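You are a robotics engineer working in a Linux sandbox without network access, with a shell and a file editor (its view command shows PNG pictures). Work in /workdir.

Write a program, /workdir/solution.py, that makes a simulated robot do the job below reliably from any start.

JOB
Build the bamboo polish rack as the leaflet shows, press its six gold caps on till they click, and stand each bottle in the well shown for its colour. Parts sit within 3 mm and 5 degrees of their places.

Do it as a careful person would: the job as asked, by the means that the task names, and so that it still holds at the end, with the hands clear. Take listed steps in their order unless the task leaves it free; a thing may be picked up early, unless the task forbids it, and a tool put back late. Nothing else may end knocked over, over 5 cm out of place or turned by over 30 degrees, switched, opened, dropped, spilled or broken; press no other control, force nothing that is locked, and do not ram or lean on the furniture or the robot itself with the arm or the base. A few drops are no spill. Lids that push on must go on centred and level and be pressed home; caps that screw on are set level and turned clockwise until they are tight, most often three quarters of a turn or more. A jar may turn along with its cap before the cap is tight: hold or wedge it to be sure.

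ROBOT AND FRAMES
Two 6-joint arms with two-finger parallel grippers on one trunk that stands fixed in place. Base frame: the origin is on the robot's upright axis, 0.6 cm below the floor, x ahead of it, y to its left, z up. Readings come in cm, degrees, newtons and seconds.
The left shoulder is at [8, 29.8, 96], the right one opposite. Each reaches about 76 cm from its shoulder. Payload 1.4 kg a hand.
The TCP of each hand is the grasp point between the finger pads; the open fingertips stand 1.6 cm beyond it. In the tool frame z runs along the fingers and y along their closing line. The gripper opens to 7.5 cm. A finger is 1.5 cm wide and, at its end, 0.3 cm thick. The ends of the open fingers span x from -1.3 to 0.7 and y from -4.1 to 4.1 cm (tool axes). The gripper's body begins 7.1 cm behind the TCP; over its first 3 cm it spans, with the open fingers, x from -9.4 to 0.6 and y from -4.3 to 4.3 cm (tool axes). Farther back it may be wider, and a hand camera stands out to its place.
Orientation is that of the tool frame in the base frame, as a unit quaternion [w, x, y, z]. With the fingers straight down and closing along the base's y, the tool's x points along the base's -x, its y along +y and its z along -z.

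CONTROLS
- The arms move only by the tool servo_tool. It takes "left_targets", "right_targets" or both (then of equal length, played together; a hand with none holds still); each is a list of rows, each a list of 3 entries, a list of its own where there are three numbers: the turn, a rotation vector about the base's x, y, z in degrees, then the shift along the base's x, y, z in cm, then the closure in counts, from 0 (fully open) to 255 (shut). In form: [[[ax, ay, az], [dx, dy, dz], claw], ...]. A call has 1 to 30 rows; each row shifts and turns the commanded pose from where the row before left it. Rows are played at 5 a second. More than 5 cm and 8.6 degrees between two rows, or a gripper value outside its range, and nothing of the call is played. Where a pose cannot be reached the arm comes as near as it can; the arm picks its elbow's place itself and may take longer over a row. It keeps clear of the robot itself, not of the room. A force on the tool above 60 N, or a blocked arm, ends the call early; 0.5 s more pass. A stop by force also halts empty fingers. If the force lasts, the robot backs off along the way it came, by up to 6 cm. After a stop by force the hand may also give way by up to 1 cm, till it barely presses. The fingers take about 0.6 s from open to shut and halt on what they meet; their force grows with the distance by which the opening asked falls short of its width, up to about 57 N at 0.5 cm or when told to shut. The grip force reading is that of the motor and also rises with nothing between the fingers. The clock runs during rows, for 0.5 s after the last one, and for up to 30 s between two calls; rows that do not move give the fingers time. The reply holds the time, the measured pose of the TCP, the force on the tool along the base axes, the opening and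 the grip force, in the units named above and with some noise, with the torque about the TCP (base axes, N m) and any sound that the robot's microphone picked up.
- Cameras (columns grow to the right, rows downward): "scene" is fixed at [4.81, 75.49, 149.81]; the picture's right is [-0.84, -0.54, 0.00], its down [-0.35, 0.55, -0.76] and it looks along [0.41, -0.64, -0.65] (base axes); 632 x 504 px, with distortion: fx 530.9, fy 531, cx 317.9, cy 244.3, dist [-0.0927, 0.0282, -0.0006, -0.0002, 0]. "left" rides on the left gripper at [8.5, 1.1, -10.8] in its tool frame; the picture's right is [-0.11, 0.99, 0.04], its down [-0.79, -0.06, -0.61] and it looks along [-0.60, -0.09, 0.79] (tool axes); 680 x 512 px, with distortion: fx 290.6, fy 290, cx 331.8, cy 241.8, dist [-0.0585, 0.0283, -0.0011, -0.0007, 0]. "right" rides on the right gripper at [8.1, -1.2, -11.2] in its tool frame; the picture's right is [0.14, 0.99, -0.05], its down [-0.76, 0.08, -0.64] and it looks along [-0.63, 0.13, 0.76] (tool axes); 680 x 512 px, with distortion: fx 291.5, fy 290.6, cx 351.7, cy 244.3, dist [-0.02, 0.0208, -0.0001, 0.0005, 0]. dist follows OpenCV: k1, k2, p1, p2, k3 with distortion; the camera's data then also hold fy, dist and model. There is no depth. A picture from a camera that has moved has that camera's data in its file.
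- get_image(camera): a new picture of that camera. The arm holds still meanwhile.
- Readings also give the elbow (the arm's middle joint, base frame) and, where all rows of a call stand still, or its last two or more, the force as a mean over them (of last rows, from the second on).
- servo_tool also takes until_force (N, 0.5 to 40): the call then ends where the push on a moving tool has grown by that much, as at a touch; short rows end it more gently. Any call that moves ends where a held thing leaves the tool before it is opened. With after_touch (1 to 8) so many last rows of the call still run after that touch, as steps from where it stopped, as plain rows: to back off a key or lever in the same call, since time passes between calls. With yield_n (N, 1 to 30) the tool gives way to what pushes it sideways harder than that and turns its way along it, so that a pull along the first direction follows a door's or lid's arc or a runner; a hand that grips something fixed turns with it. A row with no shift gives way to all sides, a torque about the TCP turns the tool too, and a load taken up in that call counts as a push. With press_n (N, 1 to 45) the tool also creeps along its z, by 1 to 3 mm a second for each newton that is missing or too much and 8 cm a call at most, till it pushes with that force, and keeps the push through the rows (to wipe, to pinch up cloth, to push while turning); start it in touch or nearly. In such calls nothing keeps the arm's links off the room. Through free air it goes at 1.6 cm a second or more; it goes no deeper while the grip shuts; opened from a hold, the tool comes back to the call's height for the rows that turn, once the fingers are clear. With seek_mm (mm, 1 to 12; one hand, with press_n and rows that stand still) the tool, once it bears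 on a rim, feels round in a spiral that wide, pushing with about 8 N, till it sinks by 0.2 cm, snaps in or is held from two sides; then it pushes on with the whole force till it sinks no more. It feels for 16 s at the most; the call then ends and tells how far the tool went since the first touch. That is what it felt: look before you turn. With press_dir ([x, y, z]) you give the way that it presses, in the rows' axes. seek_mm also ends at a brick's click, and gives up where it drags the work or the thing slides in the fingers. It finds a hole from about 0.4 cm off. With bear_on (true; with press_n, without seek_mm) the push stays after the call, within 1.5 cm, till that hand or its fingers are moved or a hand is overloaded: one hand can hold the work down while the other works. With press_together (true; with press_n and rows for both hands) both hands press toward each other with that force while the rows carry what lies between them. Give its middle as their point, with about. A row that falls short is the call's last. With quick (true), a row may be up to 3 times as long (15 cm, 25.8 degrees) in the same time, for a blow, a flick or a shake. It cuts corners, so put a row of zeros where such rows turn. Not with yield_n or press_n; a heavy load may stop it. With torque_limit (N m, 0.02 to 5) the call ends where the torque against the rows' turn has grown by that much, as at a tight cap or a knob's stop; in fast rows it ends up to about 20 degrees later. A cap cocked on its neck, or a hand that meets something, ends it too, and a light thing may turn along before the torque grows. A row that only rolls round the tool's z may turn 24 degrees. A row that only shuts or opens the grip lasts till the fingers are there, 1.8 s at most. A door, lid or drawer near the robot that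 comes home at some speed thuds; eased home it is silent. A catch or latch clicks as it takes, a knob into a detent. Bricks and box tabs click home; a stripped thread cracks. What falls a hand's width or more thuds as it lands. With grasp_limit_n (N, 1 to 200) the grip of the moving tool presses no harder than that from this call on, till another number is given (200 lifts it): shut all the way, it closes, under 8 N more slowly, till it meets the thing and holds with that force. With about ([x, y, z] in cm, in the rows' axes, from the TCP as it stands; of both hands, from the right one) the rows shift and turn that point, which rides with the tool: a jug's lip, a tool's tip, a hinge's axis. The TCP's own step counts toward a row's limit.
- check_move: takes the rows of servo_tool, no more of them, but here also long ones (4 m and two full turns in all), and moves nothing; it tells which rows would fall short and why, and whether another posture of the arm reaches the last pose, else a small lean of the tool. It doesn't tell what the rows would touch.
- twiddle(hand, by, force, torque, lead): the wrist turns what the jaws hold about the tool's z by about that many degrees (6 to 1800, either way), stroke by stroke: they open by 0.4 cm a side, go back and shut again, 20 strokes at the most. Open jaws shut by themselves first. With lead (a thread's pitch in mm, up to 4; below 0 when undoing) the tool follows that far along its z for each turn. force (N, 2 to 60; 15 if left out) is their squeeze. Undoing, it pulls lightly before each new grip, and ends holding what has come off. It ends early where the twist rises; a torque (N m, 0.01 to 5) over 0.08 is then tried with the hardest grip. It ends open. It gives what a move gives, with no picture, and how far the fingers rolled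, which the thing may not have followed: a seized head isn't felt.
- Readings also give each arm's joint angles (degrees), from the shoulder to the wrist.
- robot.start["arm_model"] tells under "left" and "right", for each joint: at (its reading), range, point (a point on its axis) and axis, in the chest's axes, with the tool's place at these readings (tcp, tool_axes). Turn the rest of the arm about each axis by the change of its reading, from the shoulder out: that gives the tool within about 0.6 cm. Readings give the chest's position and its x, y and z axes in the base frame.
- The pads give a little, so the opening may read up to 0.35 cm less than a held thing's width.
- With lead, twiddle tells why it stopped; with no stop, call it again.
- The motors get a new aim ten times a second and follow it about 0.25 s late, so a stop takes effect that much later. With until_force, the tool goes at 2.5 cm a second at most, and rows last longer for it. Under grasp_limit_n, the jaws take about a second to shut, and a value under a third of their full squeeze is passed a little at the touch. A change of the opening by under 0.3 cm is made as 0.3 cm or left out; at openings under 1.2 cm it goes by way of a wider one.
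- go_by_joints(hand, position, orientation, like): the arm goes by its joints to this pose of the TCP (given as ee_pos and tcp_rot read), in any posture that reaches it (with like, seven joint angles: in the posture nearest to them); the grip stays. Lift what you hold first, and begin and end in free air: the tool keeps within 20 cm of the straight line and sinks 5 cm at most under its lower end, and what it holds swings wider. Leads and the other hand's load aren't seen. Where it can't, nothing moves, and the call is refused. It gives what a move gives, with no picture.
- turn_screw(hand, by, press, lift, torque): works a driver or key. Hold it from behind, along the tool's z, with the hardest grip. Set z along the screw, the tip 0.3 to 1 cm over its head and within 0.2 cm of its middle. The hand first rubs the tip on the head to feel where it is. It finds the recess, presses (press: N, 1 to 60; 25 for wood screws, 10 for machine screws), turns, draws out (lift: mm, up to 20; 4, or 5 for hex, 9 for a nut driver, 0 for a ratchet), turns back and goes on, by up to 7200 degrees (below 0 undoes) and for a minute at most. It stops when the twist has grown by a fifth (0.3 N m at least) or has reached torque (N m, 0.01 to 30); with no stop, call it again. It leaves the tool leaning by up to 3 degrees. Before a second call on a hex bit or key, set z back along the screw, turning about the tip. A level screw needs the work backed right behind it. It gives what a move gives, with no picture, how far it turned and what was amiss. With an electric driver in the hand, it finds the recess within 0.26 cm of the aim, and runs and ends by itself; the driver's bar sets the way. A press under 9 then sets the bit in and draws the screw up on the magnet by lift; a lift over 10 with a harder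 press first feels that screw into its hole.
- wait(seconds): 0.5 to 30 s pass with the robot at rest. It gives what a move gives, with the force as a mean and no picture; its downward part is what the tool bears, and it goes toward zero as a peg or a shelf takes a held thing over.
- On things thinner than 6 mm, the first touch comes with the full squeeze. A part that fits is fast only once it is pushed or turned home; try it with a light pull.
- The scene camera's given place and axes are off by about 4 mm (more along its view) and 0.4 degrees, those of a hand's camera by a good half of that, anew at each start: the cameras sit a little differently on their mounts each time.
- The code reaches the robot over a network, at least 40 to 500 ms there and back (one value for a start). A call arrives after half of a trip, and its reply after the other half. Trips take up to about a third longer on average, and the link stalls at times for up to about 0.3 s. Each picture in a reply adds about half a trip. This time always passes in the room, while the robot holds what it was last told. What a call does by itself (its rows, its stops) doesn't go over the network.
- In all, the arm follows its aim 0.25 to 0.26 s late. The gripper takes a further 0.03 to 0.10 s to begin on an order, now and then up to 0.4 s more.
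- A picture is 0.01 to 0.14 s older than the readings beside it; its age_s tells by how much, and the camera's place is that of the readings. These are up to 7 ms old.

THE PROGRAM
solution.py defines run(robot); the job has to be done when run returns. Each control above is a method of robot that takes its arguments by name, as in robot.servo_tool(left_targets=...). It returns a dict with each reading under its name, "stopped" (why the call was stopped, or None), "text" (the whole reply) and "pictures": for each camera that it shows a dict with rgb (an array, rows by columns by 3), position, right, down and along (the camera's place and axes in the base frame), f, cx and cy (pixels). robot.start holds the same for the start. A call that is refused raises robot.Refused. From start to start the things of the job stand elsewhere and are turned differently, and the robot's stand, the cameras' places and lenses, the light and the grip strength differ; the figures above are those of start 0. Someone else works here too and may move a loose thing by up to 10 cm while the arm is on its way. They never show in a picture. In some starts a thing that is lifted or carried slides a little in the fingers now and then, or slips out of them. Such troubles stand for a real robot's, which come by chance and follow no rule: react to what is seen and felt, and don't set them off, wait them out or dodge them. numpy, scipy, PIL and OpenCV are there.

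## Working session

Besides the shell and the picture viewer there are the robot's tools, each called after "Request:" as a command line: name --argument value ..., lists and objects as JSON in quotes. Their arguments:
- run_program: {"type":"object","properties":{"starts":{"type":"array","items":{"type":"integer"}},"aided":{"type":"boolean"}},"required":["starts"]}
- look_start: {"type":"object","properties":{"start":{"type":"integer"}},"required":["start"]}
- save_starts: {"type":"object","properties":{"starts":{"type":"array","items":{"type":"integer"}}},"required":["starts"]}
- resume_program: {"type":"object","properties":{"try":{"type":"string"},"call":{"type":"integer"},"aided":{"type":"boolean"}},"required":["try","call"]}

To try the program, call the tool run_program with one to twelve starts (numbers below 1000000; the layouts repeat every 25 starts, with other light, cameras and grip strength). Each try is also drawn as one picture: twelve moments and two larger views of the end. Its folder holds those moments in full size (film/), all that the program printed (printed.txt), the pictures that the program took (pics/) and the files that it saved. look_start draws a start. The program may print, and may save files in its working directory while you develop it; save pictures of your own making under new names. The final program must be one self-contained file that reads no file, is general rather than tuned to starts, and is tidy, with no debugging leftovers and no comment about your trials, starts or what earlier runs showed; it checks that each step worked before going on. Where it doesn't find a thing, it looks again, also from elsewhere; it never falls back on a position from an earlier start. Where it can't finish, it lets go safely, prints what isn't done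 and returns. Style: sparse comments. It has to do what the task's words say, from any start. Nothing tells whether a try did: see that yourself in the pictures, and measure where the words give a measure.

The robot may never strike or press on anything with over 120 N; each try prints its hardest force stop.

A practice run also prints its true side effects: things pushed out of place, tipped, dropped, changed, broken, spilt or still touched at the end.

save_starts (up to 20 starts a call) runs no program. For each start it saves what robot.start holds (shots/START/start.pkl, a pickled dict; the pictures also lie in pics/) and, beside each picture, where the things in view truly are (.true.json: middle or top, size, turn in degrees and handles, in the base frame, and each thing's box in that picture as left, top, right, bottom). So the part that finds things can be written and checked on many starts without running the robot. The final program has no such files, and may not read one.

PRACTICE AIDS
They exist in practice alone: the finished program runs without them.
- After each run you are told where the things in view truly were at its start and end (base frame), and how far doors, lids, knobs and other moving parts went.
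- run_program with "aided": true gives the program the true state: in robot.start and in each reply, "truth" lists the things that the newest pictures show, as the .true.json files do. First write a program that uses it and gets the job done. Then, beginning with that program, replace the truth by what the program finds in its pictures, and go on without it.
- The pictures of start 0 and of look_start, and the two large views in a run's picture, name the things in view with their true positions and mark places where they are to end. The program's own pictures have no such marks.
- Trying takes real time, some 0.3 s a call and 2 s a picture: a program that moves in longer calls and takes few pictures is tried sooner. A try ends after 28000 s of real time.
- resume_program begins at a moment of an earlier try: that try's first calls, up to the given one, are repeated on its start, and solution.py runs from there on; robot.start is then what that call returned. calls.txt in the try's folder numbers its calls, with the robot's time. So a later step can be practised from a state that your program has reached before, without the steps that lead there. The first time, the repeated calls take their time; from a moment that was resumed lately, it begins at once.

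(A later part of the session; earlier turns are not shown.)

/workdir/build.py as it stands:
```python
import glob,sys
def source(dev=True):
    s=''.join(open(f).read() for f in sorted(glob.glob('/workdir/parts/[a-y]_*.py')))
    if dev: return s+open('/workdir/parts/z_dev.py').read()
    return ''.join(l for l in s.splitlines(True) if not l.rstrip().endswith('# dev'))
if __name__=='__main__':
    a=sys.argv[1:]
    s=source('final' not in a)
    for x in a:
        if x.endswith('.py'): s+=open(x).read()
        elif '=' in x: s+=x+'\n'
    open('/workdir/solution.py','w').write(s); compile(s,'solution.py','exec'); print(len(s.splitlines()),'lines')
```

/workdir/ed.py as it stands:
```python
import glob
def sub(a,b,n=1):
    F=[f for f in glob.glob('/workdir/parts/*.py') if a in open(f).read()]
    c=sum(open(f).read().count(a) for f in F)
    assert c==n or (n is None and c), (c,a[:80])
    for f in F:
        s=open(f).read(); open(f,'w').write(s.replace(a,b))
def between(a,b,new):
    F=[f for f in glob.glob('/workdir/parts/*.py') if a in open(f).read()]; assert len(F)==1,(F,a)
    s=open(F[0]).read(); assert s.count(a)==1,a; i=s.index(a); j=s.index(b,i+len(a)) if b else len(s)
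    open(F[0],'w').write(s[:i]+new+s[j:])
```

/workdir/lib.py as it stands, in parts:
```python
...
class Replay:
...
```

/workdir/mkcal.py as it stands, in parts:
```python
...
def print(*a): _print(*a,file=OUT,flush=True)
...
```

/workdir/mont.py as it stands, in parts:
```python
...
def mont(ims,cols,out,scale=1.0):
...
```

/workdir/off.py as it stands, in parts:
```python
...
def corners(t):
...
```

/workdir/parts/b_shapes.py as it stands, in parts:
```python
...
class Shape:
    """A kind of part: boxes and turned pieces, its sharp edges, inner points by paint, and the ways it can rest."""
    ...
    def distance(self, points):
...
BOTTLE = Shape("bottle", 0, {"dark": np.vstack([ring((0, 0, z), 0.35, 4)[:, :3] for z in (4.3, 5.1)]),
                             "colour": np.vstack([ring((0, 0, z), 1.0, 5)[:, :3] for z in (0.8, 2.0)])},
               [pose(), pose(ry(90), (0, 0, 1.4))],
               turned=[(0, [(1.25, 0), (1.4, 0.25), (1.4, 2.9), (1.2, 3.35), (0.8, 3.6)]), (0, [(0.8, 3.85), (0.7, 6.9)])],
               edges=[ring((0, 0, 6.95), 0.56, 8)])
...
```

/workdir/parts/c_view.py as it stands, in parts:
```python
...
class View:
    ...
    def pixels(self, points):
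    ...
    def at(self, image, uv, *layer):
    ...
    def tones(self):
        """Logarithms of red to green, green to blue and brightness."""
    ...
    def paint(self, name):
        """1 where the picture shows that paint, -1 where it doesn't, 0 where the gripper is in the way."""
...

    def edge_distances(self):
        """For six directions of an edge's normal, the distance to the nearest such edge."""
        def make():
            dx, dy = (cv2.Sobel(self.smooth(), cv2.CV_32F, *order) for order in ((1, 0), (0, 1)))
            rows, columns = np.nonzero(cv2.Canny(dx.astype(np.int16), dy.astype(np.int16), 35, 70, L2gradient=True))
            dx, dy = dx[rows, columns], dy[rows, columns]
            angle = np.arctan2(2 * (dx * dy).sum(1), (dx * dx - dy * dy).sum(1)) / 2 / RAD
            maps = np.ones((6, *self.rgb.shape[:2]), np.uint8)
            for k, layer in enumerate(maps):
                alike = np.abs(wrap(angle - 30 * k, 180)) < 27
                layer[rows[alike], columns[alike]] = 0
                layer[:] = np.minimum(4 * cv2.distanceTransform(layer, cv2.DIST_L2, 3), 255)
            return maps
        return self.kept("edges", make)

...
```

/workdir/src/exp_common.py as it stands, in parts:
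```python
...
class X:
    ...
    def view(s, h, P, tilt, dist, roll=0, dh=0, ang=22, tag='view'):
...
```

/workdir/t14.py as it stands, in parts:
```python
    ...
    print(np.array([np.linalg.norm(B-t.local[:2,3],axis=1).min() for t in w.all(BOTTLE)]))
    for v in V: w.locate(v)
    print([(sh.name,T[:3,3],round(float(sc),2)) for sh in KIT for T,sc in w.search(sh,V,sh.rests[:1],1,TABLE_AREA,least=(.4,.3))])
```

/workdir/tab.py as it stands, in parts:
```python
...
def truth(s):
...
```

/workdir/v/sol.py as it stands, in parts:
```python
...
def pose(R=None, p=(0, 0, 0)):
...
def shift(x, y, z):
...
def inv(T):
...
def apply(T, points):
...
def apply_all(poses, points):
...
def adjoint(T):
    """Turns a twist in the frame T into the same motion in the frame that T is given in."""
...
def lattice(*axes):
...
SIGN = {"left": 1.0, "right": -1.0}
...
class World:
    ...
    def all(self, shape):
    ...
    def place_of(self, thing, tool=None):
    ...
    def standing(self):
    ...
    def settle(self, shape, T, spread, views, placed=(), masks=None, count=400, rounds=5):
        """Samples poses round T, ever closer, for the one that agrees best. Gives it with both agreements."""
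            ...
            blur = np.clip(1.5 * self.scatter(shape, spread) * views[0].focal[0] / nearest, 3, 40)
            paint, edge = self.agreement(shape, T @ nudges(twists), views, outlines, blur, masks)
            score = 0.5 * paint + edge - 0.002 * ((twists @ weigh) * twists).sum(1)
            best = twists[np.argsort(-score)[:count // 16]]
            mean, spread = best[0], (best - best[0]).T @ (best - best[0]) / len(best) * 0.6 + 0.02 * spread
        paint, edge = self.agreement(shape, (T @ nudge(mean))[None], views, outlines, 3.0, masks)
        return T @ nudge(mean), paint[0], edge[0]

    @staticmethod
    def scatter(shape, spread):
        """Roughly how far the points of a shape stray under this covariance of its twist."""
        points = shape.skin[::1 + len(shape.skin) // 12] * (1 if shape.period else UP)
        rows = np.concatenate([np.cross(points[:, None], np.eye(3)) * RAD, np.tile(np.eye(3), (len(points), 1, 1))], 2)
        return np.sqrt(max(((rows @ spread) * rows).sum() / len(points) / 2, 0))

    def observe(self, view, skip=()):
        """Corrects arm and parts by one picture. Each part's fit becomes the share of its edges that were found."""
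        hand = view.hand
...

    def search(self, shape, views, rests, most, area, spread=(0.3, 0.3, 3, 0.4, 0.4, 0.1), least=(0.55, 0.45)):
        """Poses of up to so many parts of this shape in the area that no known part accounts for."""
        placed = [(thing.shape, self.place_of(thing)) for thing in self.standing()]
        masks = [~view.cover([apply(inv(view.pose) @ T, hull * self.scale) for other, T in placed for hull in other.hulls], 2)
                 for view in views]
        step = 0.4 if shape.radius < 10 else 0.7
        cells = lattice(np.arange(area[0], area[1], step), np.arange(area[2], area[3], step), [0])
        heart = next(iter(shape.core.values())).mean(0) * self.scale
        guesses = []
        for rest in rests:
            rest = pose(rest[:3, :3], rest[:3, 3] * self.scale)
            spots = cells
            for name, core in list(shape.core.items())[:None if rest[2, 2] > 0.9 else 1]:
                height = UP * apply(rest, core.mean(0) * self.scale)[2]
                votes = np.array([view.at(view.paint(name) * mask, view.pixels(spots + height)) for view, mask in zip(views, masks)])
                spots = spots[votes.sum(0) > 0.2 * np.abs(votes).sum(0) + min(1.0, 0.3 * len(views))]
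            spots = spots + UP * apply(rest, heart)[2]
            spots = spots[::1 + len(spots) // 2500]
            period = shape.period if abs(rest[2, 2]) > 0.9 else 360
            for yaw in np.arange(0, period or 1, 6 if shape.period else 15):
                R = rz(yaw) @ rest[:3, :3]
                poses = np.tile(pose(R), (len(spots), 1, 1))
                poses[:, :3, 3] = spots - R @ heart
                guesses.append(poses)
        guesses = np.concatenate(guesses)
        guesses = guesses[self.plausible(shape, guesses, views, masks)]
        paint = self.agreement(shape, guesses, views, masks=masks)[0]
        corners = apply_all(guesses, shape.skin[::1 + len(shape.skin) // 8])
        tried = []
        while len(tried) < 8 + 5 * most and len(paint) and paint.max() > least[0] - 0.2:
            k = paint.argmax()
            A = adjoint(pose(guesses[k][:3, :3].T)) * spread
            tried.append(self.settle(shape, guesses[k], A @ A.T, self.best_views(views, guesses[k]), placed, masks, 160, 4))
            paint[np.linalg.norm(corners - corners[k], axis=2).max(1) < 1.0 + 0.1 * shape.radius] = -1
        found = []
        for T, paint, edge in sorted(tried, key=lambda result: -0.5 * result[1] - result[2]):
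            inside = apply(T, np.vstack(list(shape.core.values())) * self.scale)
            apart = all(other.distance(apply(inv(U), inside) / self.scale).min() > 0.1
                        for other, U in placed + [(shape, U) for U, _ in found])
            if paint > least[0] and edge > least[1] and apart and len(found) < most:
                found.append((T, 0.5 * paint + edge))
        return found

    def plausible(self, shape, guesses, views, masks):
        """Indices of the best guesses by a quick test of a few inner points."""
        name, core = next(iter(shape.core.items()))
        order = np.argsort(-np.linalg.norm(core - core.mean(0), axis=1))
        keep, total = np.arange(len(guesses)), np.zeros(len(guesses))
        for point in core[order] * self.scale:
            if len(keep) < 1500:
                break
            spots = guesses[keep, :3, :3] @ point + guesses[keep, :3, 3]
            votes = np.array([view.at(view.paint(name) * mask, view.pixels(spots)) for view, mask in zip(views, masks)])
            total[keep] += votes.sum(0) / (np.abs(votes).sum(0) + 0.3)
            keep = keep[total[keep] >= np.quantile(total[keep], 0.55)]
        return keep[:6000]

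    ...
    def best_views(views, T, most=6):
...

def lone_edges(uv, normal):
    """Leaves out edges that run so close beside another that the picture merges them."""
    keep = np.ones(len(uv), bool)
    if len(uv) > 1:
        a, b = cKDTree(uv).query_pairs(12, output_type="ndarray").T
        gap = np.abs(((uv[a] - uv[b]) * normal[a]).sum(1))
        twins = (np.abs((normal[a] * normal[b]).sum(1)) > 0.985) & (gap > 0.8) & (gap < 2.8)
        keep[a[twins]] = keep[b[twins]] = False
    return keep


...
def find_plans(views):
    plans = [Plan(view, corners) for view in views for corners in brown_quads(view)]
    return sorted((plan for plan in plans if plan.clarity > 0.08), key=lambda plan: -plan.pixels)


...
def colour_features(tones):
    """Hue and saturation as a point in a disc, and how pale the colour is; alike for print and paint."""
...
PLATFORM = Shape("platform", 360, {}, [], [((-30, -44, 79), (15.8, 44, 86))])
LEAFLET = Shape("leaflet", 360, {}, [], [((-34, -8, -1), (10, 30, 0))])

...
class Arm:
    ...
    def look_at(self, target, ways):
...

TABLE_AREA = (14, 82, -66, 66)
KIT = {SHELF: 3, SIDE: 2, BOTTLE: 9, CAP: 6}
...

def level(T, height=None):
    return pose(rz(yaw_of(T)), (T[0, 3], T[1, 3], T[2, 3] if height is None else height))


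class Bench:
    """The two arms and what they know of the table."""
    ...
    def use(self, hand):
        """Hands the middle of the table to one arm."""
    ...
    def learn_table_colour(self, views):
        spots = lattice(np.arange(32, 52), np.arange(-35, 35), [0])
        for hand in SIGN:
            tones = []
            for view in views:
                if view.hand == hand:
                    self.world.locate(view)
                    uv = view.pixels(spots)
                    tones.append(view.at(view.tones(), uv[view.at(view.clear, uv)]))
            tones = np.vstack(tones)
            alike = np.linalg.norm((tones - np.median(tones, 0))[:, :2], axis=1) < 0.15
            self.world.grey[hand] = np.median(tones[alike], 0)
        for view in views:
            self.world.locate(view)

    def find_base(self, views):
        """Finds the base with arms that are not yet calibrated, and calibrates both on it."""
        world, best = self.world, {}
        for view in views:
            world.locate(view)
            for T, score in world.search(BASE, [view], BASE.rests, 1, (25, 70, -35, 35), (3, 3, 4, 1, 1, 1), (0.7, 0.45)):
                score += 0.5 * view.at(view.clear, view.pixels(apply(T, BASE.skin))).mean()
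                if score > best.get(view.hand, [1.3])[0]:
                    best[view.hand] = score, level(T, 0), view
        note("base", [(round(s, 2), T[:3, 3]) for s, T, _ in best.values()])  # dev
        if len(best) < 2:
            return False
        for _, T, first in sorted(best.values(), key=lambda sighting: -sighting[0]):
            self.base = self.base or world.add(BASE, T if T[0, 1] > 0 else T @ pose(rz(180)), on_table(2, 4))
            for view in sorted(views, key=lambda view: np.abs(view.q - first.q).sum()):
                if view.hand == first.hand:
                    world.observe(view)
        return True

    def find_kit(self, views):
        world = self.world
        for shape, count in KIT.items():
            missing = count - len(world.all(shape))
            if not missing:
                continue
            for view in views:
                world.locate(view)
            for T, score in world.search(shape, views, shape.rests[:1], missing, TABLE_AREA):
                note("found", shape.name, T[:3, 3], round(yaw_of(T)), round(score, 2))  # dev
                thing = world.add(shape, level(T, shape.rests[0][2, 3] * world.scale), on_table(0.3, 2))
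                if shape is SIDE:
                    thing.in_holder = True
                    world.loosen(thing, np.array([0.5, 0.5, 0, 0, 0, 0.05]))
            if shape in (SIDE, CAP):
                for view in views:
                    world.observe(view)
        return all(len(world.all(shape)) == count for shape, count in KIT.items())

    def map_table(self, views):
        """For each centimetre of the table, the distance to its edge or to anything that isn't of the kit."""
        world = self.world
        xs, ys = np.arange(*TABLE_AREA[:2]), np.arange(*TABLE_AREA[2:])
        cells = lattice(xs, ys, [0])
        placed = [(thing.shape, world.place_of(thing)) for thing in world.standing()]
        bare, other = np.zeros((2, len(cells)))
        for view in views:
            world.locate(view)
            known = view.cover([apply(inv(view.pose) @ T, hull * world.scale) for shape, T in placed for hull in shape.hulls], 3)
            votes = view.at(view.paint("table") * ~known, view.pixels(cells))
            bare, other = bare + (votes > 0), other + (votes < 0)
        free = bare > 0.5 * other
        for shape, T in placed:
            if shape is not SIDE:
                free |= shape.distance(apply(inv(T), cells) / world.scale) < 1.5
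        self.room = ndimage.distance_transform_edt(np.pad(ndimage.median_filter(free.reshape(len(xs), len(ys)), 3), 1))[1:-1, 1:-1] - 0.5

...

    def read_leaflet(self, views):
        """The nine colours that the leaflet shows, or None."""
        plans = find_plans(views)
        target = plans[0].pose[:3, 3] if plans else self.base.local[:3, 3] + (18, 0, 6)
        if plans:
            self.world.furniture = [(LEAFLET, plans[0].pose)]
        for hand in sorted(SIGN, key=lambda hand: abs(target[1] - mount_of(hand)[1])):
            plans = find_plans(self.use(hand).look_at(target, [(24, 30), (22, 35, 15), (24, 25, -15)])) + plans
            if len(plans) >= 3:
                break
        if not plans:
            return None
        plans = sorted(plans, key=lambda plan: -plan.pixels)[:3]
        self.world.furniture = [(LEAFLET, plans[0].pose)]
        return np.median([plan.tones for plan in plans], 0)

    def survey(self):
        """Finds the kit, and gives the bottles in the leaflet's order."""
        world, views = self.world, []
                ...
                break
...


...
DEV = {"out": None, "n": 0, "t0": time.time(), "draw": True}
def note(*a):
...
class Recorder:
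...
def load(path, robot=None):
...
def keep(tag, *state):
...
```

```bash
cd /workdir && python3 - <<'EOF'
from ed import *
between('''        while len(tried) < 8''','''        found = []
        for T, paint, edge''','''        core = np.vstack(list(shape.core.values())) * self.scale
        while len(tried) < 12 + 6 * most and len(paint) and paint.max() > least[0] - 0.2:
            k = paint.argmax()
            A = adjoint(pose(guesses[k][:3, :3].T)) * spread
            near = self.best_views(views, guesses[k])
            T, _, edge = result = self.settle(shape, guesses[k], A @ A.T, near, placed, masks, 160, 3)
            if edge > least[1] - 0.15:
                T, _, edge = result = self.settle(shape, T, A @ A.T / 3, near, placed, masks, 160, 4)
            tried.append(result)
            paint[np.linalg.norm(corners - corners[k], axis=2).max(1) < 1.0 + 0.1 * shape.radius] = -1
            if edge > 0.7:
                inside = shape.distance(apply_all(inv(T) @ guesses, core).reshape(-1, 3) / self.scale) < 0.4
                paint[inside.reshape(len(guesses), -1).mean(1) > 0.3] = -1
''')
sub('''            inside = apply(T, np.vstack(list(shape.core.values())) * self.scale)
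            apart = all(other.distance(apply(inv(U), inside) / self.scale).min() > 0.1''','''            apart = all(other.distance(apply(inv(U) @ T, core) / self.scale).min() > 0.1''')
sub('least=(0.55, 0.45)','least=(0.55, 0.55)')
EOF
python3 t14.py 011_start0 011_start5; cat > x_survey.py <<'EOF'
def run(robot):
    robot = Recorder(robot); b = Bench(robot); DEV['draw'] = False
    try: order = b.survey(); keep('survey', b, order)
    except Exception: note(traceback.format_exc()); print('FAIL')
    note('time', time.time() - DEV['t0'], time.process_time())
EOF
python3 build.py x_survey.py
```

```text
011_start0 False [('side', array([1.32, 1.24])), ('bottle', array([1.35, 1.33, 1.3 , 1.28, 1.28, 1.24, 1.22, 1.14, 1.11])), ('cap', array([], dtype=float64))]
[0.59 0.51 0.48 0.34 0.34 0.37 0.57 0.51 0.3 ]
[('shelf', array([ 57.16, -18.75,   0.02]), 1.43), ('cap', array([ 57.66, -24.25,   0.06]), 0.95)]
011_start5 False [('side', array([1.33, 1.24])), ('bottle', array([1.34, 1.33, 1.29, 1.29, 1.27, 1.25, 1.24, 1.06])), ('cap', array([1.24, 1.22, 1.2 , 1.17, 1.16, 1.15]))]
[0.2  0.19 0.13 0.13 0.13 0.09 0.09 0.1 ]
[('side', array([75.77, -0.05,  0.52]), 0.65), ('cap', array([74.66, 17.5 ,  0.13]), 1.08)]
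1330 lines
```

```bash
cd /workdir && python3 - <<'EOF'
from ed import *
between('''        keep, total = np.arange(len(guesses))''','''    @staticmethod
    def best_views''','''        keep, misses = np.arange(len(guesses)), np.zeros(len(guesses))
        for tested, point in enumerate(core[order] * self.scale):
            spots = guesses[keep, :3, :3] @ point + guesses[keep, :3, 3]
            misses[keep] += sum(view.votes(name, spots, mask) for view, mask in zip(views, masks)) < 0
            keep = keep[misses[keep] <= 2 + 0.15 * tested]
        return keep[np.argsort(misses[keep] + np.random.default_rng(0).random(len(keep)))[:6000]]

''')
sub('''np.array([view.at(view.paint(name) * mask, view.pixels(spots + height)) for view, mask in zip(views, masks)])''','''np.array([view.votes(name, spots + height, mask) for view, mask in zip(views, masks)])''')
sub('''    def edge_distances(self):''','''    def votes(self, name, points, mask):
        uv = self.pixels(points)
        return self.at(self.paint(name), uv).astype(int) * self.at(mask, uv)

    def edge_distances(self):''')
sub('''            spots = spots[::1 + len(spots) // 2500]
''','''            spots = np.random.default_rng(0).permutation(spots)[:4000]
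''')
sub('''        step = 0.4 if shape.radius < 10 else 0.7
        cells = lattice(np.arange(area[0], area[1], step), np.arange(area[2], area[3], step), [0])
''','')
sub('most, area, spread','most, cells, spread')
sub('of this shape in the area that','of this shape, over these spots of the table, that')
sub('(25, 70, -35, 35), (3','spots_in((25, 70, -35, 35), 1.0), (3')
sub('''def level(T''','''def spots_in(area, step):
    return lattice(np.arange(area[0], area[1], step), np.arange(area[2], area[3], step), [0])


def level(T''')
sub('''            for T, score in world.search(shape, views, shape.rests[:1], missing, TABLE_AREA):''','''            cells = spots_in(TABLE_AREA, 0.4)
            if not shape.period:
                self.map_table(views)
                cells = cells[self.room_at(cells) > -2.5]
            for T, score in world.search(shape, views, shape.rests[:1], missing, cells):''')
between('''        self.room = ndimage''','''    def read_leaflet''','''        free = np.pad(ndimage.median_filter(free.reshape(len(xs), len(ys)), 3), 1)
        patches = ndimage.label(ndimage.binary_opening(free, np.ones((3, 3))))[0]
        free &= ndimage.binary_dilation(patches == np.bincount(patches[patches > 0]).argmax(), iterations=2)
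        self.room = np.where(free, ndimage.distance_transform_edt(free) - 0.5, 0.5 - ndimage.distance_transform_edt(~free))[1:-1, 1:-1]

    def room_at(self, points):
        return ndimage.map_coordinates(self.room, (points[:, :2] - TABLE_AREA[::2]).T, order=1, cval=-5)

''')
sub('votes = view.at(view.paint("table") * ~known, view.pixels(cells))','votes = view.votes("table", cells, ~known)')
sub('TABLE_AREA = (14, 82, -66, 66)','TABLE_AREA = (14, 86, -66, 70)')
EOF
sed -i 's/1,TABLE_AREA,least/1,C[b.room_at(C)>-2.5],least/; s/    for v in V: w.locate(v)/    C=spots_in(TABLE_AREA,.4); [w.locate(v) for v in V]/' t14.py; time python3 t14.py 011_start0 011_start5; python3 build.py x_survey.py
```

```text
011_start0 True [('side', array([1.32, 1.24])), ('bottle', array([1.35, 1.35, 1.29, 1.28, 1.28, 1.24, 1.22, 1.13, 1.11])), ('cap', array([1.25, 1.24, 1.22, 1.21, 1.2 , 1.19]))]
[0.52 0.61 0.49 0.35 0.35 0.37 0.58 0.52 0.31]
[('cap', array([56.67, 60.54,  0.01]), 0.93)]
011_start5 False [('side', array([1.33, 1.26])), ('bottle', array([1.34, 1.33, 1.3 , 1.29, 1.29, 1.26, 1.24, 1.05])), ('cap', array([1.24, 1.22, 1.2 , 1.18, 1.15, 1.15]))]
[0.15 0.12 0.13 0.14 0.08 0.13 0.18 0.08]
[('side', array([74.32,  0.47,  0.43]), 0.61), ('cap', array([73.04, 17.01,  0.12]), 1.0)]
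1340 lines
real	0m22.065s
user	0m26.146s
sys	0m0.235s
```

```bash
cd /workdir && python3 - <<'EOF'
from ed import *
sub('least=(0.55, 0.55)','least=(0.3, 0.55)')
sub('paint.max() > least[0] - 0.2','paint.max() > 0.3')
sub('if paint > least[0] and edge > least[1] and apart','if paint > least[0] and edge > least[1] + 0.4 * max(0, 0.8 - paint) and apart')
EOF
python3 t14.py 011_start5; python3 build.py x_survey.py
```

```text
011_start5 False [('side', array([1.33, 1.26])), ('bottle', array([1.34, 1.33, 1.3 , 1.29, 1.29, 1.26, 1.24, 1.05])), ('cap', array([1.24, 1.22, 1.2 , 1.18, 1.15, 1.15]))]
[0.15 0.12 0.13 0.14 0.08 0.13 0.18 0.08]
[('cap', array([73.04, 17.01,  0.12]), 1.0)]
1340 lines
```

Request:
run_program --starts '[1,5,18]' --aided true

```text
start 1: the program ran to its end; ended at 126 s after 102 calls; force stops 0; side effects: none; picture: runs/012_start1/film.png
truly, at the start (base frame, cm): rack base middle [45.7, 0.7, 74.6], turned -83.0 degrees; stepped side middle [49.4, 28.3, 79.1], turned -164.0 degrees; stepped side middle [54.2, 29.6, 79.1], turned -164.0 degrees; bamboo shelf middle [32.1, -25.7, 74.4], turned -81.0 degrees; gel polish bottle middle [30.4, 34.5, 77.2], turned 55.0 degrees; gel polish bottle middle [30.4, 14.8, 77.2], turned 177.0 degrees; gel polish bottle middle [23.0, 19.4, 77.2], turned -110.0 degrees; bamboo shelf middle [41.5, -24.8, 74.4], turned -80.0 degrees; gel polish bottle middle [35.1, 30.7, 77.2], turned -147.0 degrees; gel polish bottle middle [37.9, 23.0, 77.2], turned 145.0 degrees; gel polish bottle middle [25.7, 40.5, 77.2], turned 89.0 degrees; bamboo shelf middle [48.4, -23.7, 74.4], turned -79.0 degrees; gel polish bottle middle [25.0, 24.2, 77.2], turned 152.0 degrees; gel polish bottle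 middle [32.6, 24.2, 77.2], turned 56.0 degrees; gel polish bottle middle [22.5, 10.4, 77.2], turned -122.0 degrees; locking cap middle [59.9, -35.9, 74.6], turned -13.0 degrees
truly, at the end (base frame, cm): rack base middle [45.7, 0.7, 74.6], turned -83.0 degrees; stepped side middle [49.4, 28.3, 79.1], turned -164.0 degrees; stepped side middle [54.2, 29.6, 79.1], turned -164.0 degrees; bamboo shelf middle [32.1, -25.7, 74.4], turned -81.0 degrees; gel polish bottle middle [30.4, 34.5, 77.2], turned 55.0 degrees; gel polish bottle middle [30.4, 14.8, 77.2], turned 177.0 degrees; gel polish bottle middle [23.0, 19.4, 77.2], turned -110.0 degrees; bamboo shelf middle [41.5, -24.8, 74.4], turned -80.0 degrees; gel polish bottle middle [35.1, 30.7, 77.2], turned -147.0 degrees; gel polish bottle middle [37.9, 23.0, 77.2], turned 145.0 degrees; gel polish bottle middle [25.7, 40.5, 77.2], turned 89.0 degrees; bamboo shelf middle [48.4, -23.7, 74.4], turned -79.0 degrees; gel polish bottle middle [25.0, 24.2, 77.2], turned 152.0 degrees; gel polish bottle middle [32.6, 24.2, 77.2], turned 56.0 degrees; gel polish bottle middle [22.5, 10.4, 77.2], turned -122.0 degrees; locking cap middle [59.9, -35.9, 74.6], turned -13.0 degrees
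FAIL

start 5: the program ran to its end; ended at 127 s after 102 calls; force stops 0; side effects: none; picture: runs/012_start5/film.png
truly, at the start (base frame, cm): rack base middle [53.5, 11.1, 74.9], turned -70.0 degrees; stepped side middle [57.6, 37.4, 79.3], turned -152.0 degrees; stepped side middle [62.0, 39.6, 79.3], turned -153.0 degrees; bamboo shelf middle [40.4, -24.6, 74.7], turned -90.0 degrees; gel polish bottle middle [36.5, 17.7, 77.4], turned -104.0 degrees; gel polish bottle middle [36.9, 26.2, 77.4], turned -176.0 degrees; gel polish bottle middle [34.2, 46.8, 77.4], turned 2.0 degrees; bamboo shelf middle [51.9, -21.0, 74.7], turned -79.0 degrees; gel polish bottle middle [49.7, 52.0, 77.4], turned -6.0 degrees; gel polish bottle middle [42.0, 39.8, 77.4], turned -124.0 degrees; gel polish bottle middle [35.4, -0.9, 77.4], turned 62.0 degrees; bamboo shelf middle [59.7, -18.7, 74.7], turned -77.0 degrees; gel polish bottle middle [33.4, 21.2, 77.4], turned 41.0 degrees; gel polish bottle middle [38.9, 32.3, 77.4], turned 87.0 degrees; gel polish bottle middle [33.8, 34.0, 77.4], turned 75.0 degrees; locking cap middle [65.2, -30.7, 74.9], turned 131.0 degrees
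truly, at the end (base frame, cm): rack base middle [53.5, 11.1, 74.9], turned -70.0 degrees; stepped side middle [57.6, 37.4, 79.3], turned -152.0 degrees; stepped side middle [62.0, 39.6, 79.3], turned -153.0 degrees; bamboo shelf middle [40.4, -24.6, 74.7], turned -90.0 degrees; gel polish bottle middle [36.5, 17.7, 77.4], turned -104.0 degrees; gel polish bottle middle [36.9, 26.2, 77.4], turned -176.0 degrees; gel polish bottle middle [34.2, 46.8, 77.4], turned 2.0 degrees; bamboo shelf middle [51.9, -21.0, 74.7], turned -79.0 degrees; gel polish bottle middle [49.7, 52.0, 77.4], turned -6.0 degrees; gel polish bottle middle [42.0, 39.8, 77.4], turned -124.0 degrees; gel polish bottle middle [35.4, -0.9, 77.4], turned 62.0 degrees; bamboo shelf middle [59.7, -18.7, 74.7], turned -77.0 degrees; gel polish bottle middle [33.4, 21.2, 77.4], turned 41.0 degrees; gel polish bottle middle [38.9, 32.3, 77.4], turned 87.0 degrees; gel polish bottle middle [33.8, 34.0, 77.4], turned 75.0 degrees; locking cap middle [65.2, -30.7, 74.9], turned 131.0 degrees
FAIL

start 18: the program ran to its end; ended at 82 s after 45 calls; force stops 0; side effects: none; picture: runs/012_start18/film.png
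truly, at the start (base frame, cm): rack base middle [50.9, 7.4, 75.5], turned -73.0 degrees; stepped side middle [59.0, 34.9, 80.0], turned -154.0 degrees; stepped side middle [63.5, 37.0, 80.0], turned -154.0 degrees; bamboo shelf middle [35.2, -21.5, 75.3], turned -84.0 degrees; gel polish bottle middle [45.5, 23.5, 78.1], turned -50.0 degrees; gel polish bottle middle [45.9, 30.2, 78.1], turned -112.0 degrees; gel polish bottle middle [44.7, 46.0, 78.1], turned 114.0 degrees; bamboo shelf middle [46.1, -20.5, 75.3], turned -92.0 degrees; gel polish bottle middle [33.6, 27.4, 78.1], turned 17.0 degrees; gel polish bottle middle [41.3, 51.9, 78.1], turned -61.0 degrees; gel polish bottle middle [45.7, 36.8, 78.1], turned 59.0 degrees; bamboo shelf middle [54.8, -19.7, 75.3], turned -104.0 degrees; gel polish bottle middle [31.3, 46.0, 78.1], turned 30.0 degrees; gel polish bottle middle [52.5, 47.2, 78.1], turned 9.0 degrees; gel polish bottle middle [51.2, 38.9, 78.1], turned -34.0 degrees; locking cap middle [68.2, -34.1, 75.5], turned -56.0 degrees
truly, at the end (base frame, cm): rack base middle [50.9, 7.4, 75.5], turned -73.0 degrees; stepped side middle [59.0, 34.9, 80.0], turned -154.0 degrees; stepped side middle [63.5, 37.0, 80.0], turned -154.0 degrees; bamboo shelf middle [35.2, -21.5, 75.3], turned -84.0 degrees; gel polish bottle middle [45.5, 23.5, 78.1], turned -50.0 degrees; gel polish bottle middle [45.9, 30.2, 78.1], turned -112.0 degrees; bamboo shelf middle [46.1, -20.5, 75.3], turned -92.0 degrees; gel polish bottle middle [33.6, 27.4, 78.1], turned 17.0 degrees; gel polish bottle middle [45.7, 36.8, 78.1], turned 59.0 degrees; bamboo shelf middle [54.8, -19.7, 75.3], turned -104.0 degrees; gel polish bottle middle [31.3, 46.0, 78.1], turned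 30.0 degrees; gel polish bottle middle [51.2, 38.9, 78.1], turned -34.0 degrees; locking cap middle [68.2, -34.1, 75.5], turned -56.0 degrees; locking cap middle [69.2, -28.1, 75.5], turned -72.0 degrees; locking cap middle [72.1, -21.3, 75.5], turned 82.0 degrees; locking cap middle [71.5, -25.5, 75.5], turned -84.0 degrees
```

```bash
cd /workdir && for s in 1 5 18; do grep -v found runs/012_start$s/out.txt | cut -c1-200; done
cat >> lib.py <<'EOF'
def topmap(b,z=5):
    w=b.world; r=np.clip(b.room,-1,6); im=cv2.resize(np.where(r>0,120+r*15,30).astype(np.uint8),None,fx=z,fy=z,interpolation=0); im=np.dstack([im]*3)
    P=lambda p:((p[:,[1,0]]-(TABLE_AREA[2],TABLE_AREA[0])+.5)*z).astype(np.int32)
    for sh,T in w.furniture: cv2.polylines(im,[cv2.convexHull(P(apply(T,sh.hulls[0])))],True,(0,0,255))
    for t in w.standing():
        c={'base':(60,150,220),'side':(20,70,140),'shelf':(80,190,240),'cap':(0,255,255),'bottle':(200,0,200)}[t.shape.name]
        for h in t.shape.hulls: cv2.fillConvexPoly(im,cv2.convexHull(P(apply(w.place_of(t),h*w.scale))),c)
    return im[::-1,::-1].copy()
def swatch(tones):
    t=np.array(tones); c=np.exp(np.c_[-t[:,1],0*t[:,0],t[:,0]]); c=c/c.max(1,keepdims=True)*np.exp(t[:,2:])*130
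    return cv2.resize(np.clip(c,0,255).astype(np.uint8).reshape(3,3,3),None,fx=25,fy=25,interpolation=0)
EOF
cat > t15.py <<'EOF'
from lib import *
I=[]
for f in sys.argv[1:]:
    b,o=load(f); im=topmap(b); im[:75,:75]=swatch(b.shown); im[:75,85:160]=swatch([t.colour for t in o]); I.append(im); w=b.world
    print(w.x[:2],w.furniture[0][1][:3,3],w.furniture[0][1][:3,2]); print(np.linalg.norm(colour_features(b.shown)-colour_features([t.colour for t in o]),axis=1))
    for h in SIGN: print(w.x[w.ARM[h]][:22]); 
    print(np.sqrt(np.diag(w.P))[2:24])
mont(I,2,'v/m.png')
EOF
python3 t15.py runs/012*/state/*survey.pkl
```

```text
[34] base [(np.float64(1.87), array([45.56, -0.53,  0.  ]))]
[68] base [(np.float64(1.89), array([45.04, -0.32,  0.  ]))]
[102] base [(np.float64(1.89), array([45.04, -0.32,  0.  ]))]
[102] Traceback (most recent call last):
  File "solution.py", line 1338, in run
    try: order = b.survey(); keep('survey', b, order)
                 ~~~~~~~~^^
  File "solution.py", line 1252, in survey

[102] time 106.54 5.36
[34] base [(np.float64(1.89), array([54.49,  9.86,  0.  ])), (np.float64(1.79), array([51.39, 11.22,  0.  ]))]
[102] Traceback (most recent call last):
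  File "solution.py", line 1338, in run
    try: order = b.survey(); keep('survey', b, order)
                 ~~~~~~~~^^
  File "solution.py", line 1252, in survey

[102] time 112.43 9.6
[34] base [(np.float64(1.9), array([50.79,  8.07,  0.  ])), (np.float64(1.83), array([49.61,  5.42,  0.  ]))]
[45] time 66.0 8.28
[74.58  0.96] [ 40.37 -20.9   19.32] [ 0.83 -0.04  0.56]
[0.28 0.37 0.76 0.23 0.47 0.38 0.14 0.17 0.16]
[ 0.49  0.37 -0.02 -0.73  1.71  0.9   0.36  0.32  3.43  5.77  0.12 -0.99  0.   -0.25  0.26 -0.41  0.03 -0.11 -0.02 -0.16 -0.04  0.21]
[ 0.1   0.04 -0.28 -2.21  1.13 -1.82  0.47  0.26  3.29  5.58  0.03 -0.84  0.   -1.07  0.31 -0.11 -0.22  0.27  0.15  0.07  0.36 -0.06]
[0.13 0.32 0.47 0.45 0.08 0.25 0.15 0.29 1.34 2.63 0.08 0.12 0.01 0.12 0.13 0.48 0.07 0.17 0.19 0.06 0.1  0.09]
```

View /workdir/v/m.png

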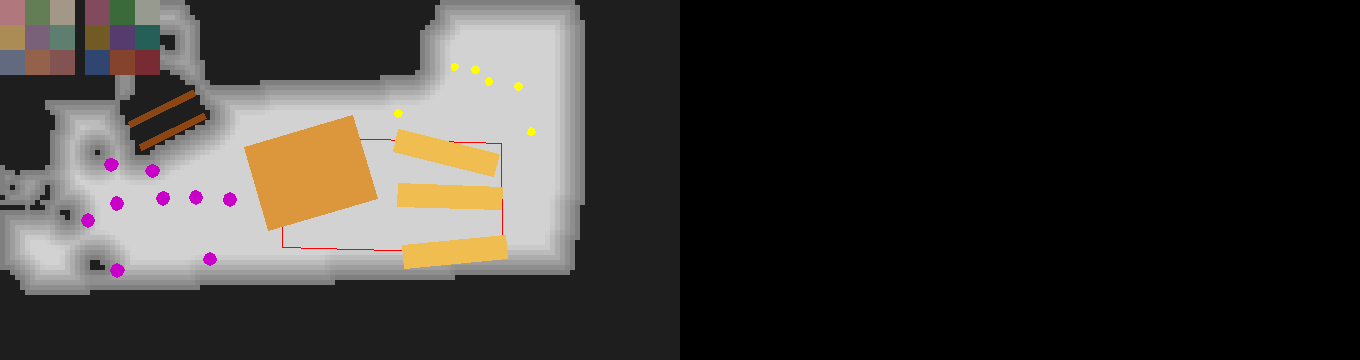

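```bash
cd /workdir && cat > t16.py <<'EOF'
from lib import *
sol.note=lambda *a:0
b,V=load('runs/012_start1/state/034_sweep.pkl'); b.learn_table_colour(V); w=b.world; print(w.grey)
I=[V[13].rgb[...,::-1],np.dstack([(V[13].paint('wood')*100+120).astype(np.uint8)]*3)]
b,V=load('runs/012_start5/state/034_sweep.pkl'); b.learn_table_colour(V); w=b.world; b.find_base(V); b.find_kit(V)
for t in truth(5):
    if 'bottle' in t['name'] and min(np.linalg.norm(x.local[:2,3]-t['centre'][:2]) for x in w.all(BOTTLE))>1:
        T=shift(*t['centre'][:2],0); A=np.diag((0.3, 0.3, 3, 0.4, 0.4, 0.1)); T,p,e=w.settle(BOTTLE,T,A@A,w.best_views(V,T)); print(T[:3,3],p,e,b.room_at(T[None,:3,3]))
I.append(topmap(b))
r=Replay('runs/012_start18'); b=Bench(r)
o=sol.find_plans
def fp(V):
    P=o(V)
    for p in P: print(p.pixels,round(p.clarity,2),p.pose[:3,3],p.pose[:3,2])
    return P
sol.find_plans=fp; b.survey()
mont(I,3,'v/m.png',.8)
EOF
python3 t16.py
```

```text
{'left': array([-0.05, -0.05,  4.88], dtype=float32), 'right': array([0.28, 0.35, 5.45], dtype=float32)}
[36.84 26.25  0.04] 0.0 0.858459595959596 [-0.46]
9774.0 0.13 [ 40.37 -20.9   19.32] [ 0.83 -0.04  0.56]
3204.5 0.5 [69.95 -1.62  5.55] [-0.87 -0.    0.5 ]
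2904.5 0.43 [69.88 -3.68  5.56] [-0.87 -0.06  0.49]
2166.0 0.34 [71.   -2.99  4.59] [-0.83 -0.25  0.5 ]
2098.5 0.37 [68.65 -0.94  6.27] [-0.86 -0.07  0.51]
1697.0 0.32 [69.67 -2.02  5.74] [-0.87 -0.02  0.5 ]
1102.0 0.23 [70.06 -2.76  5.24] [-0.8  -0.01  0.59]
762.0 0.2 [70.49 -3.26  4.97] [-0.85 -0.03  0.53]
668.0 0.15 [71.21 -2.94  4.38] [-0.85 -0.06  0.52]
```

View /workdir/v/m.png

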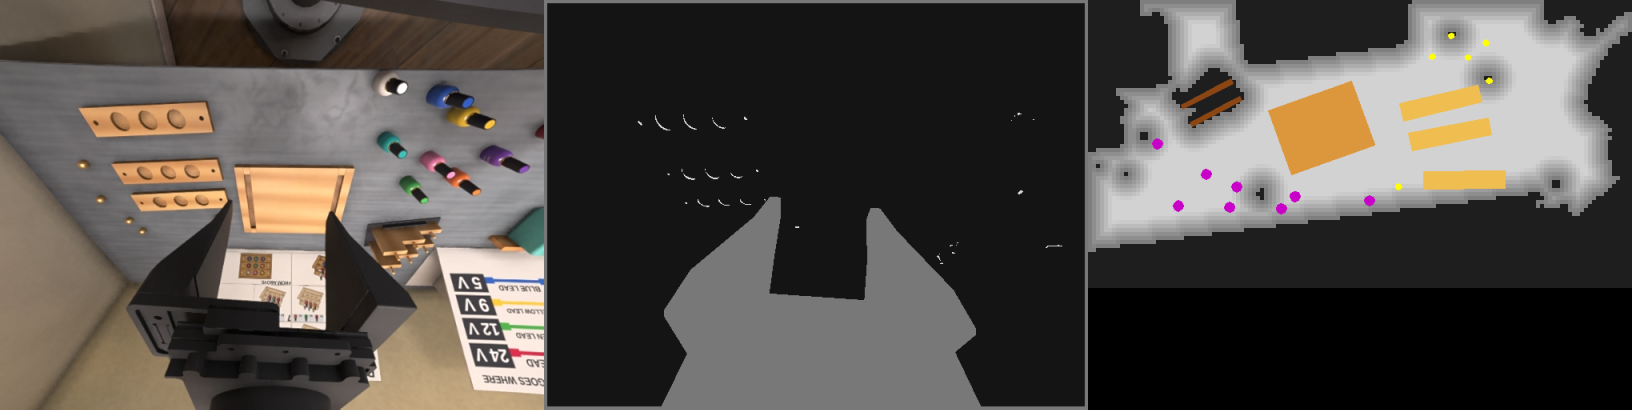

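```bash
cd /workdir && python3 - <<'EOF'
from ed import *
sub('''            tones = np.vstack(tones)
            alike = np.linalg.norm((tones - np.median(tones, 0))[:, :2], axis=1) < 0.15
            self.world.grey[hand] = np.median(tones[alike], 0)
''','''            tones, grey = np.vstack(tones), np.zeros(3)
            for tint in (0.3, 0.2, 0.12):
                grey = np.median(tones[np.linalg.norm((tones - grey)[:, :2], axis=1) < tint], 0)
            self.world.grey[hand] = grey
''')
between('''    def best_views''','''def lone_edges''','''    def best_views(views, T):
        """The nearest few views of a place, and a spread of the others."""
        showing = [view for view in views if view.at(view.clear, view.pixels(T[:3, 3]))] or views
        showing = sorted(showing, key=lambda view: np.linalg.norm(view.pose[:3, 3] - T[:3, 3]))
        return showing[:3] + showing[3:11][::1 + len(showing) // 8]


''')
sub('''    return sorted((plan for plan in plans if plan.clarity > 0.08), key=lambda plan: -plan.pixels)''','''    plans = [plan for plan in plans if plan.clarity > 0.1 and plan.pose[0, 2] < -0.6 and 1 < plan.pose[2, 3] < 14]
    return sorted(plans, key=lambda plan: -plan.clarity * plan.pixels ** 0.5)''')
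between('''    def read_leaflet''','''    def survey''','''    def read_leaflet(self, views):
        """The nine colours that the leaflet shows, or None."""
        furniture = self.world.furniture
        for ways in ([(24, 30), (22, 35, 15), (24, 25, -15)], [(30, 40), (30, 20, 20), (26, 30, -20)]):
            plans = find_plans(views)
            target = plans[0].pose[:3, 3] if plans else self.base.local[:3, 3] + (12, 0, 10)
            self.world.furniture = furniture + [(LEAFLET, plan.pose) for plan in plans[:1]]
            views = views + self.use("right").look_at(target, ways)
            plans = find_plans(views)[:3]
            if len(plans) == 3 and plans[0].clarity > 0.25:
                break
        self.world.furniture = furniture + [(LEAFLET, plan.pose) for plan in plans[:1]]
        return np.median([plan.tones for plan in plans], 0) if plans else None

''')
sub('''        self.map_table(views)
        painted''','''        self.map_table(views)
        rightmost = min(apply(thing.local, thing.shape.skin)[:, 1].min() for thing in world.things)
        world.furniture = [(WALL, shift(0, min(-43, rightmost - 7), 0))]
        painted''')
sub('''LEAFLET = Shape("leaflet", 360, {}, [], [((-34, -8, -1), (10, 30, 0))])''','''LEAFLET = Shape("leaflet", 360, {}, [], [((-34, -7, -1), (10, 28, 0))])
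WALL = Shape("wall", 360, {}, [], [((0, -20, 0), (100, 0, 80))])''')
EOF
sed -i 's/    print(\[(sh.name.*//' t14.py; python3 t14.py 012_start1 012_start5 012_start18 011_start0; python3 mont.py v/m.png 3 1 $(ls runs/012_start18/pics/*right.png | sed -n '5p') $(ls runs/012_start1/pics/*right.png | sed -n '4p;5p')
```

```text
012_start1 True [('side', array([1.31, 1.26])), ('bottle', array([1.34, 1.31, 1.29, 1.28, 1.27, 1.27, 1.26, 1.24, 1.19])), ('cap', array([1.21, 1.19, 1.14, 1.13, 1.12, 1.1 ]))]
[0.34 0.37 0.24 0.22 0.22 0.24 0.25 0.22 0.25]
012_start5 True [('side', array([1.28, 1.18])), ('bottle', array([1.34, 1.31, 1.3 , 1.3 , 1.29, 1.28, 1.25, 1.24, 1.09])), ('cap', array([1.22, 1.22, 1.19, 1.16, 1.14, 1.13]))]
[0.21 0.21 0.13 0.11 0.14 0.08 0.14 0.1  0.11]
012_start18 True [('side', array([1.26, 1.14])), ('bottle', array([1.35, 1.35, 1.33, 1.33, 1.32, 1.3 , 1.3 , 1.24, 1.23])), ('cap', array([1.25, 1.25, 1.23, 1.2 , 1.19, 1.16]))]
[0.27 0.16 0.17 0.19 0.17 0.16 0.22 0.12 0.23]
011_start0 True [('side', array([1.26, 1.23])), ('bottle', array([1.35, 1.34, 1.31, 1.28, 1.23, 1.22, 1.22, 1.12, 1.1 ])), ('cap', array([1.26, 1.25, 1.23, 1.23, 1.22, 1.2 ]))]
[0.3  0.32 0.38 0.29 0.33 0.41 0.23 0.28 0.39]
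```

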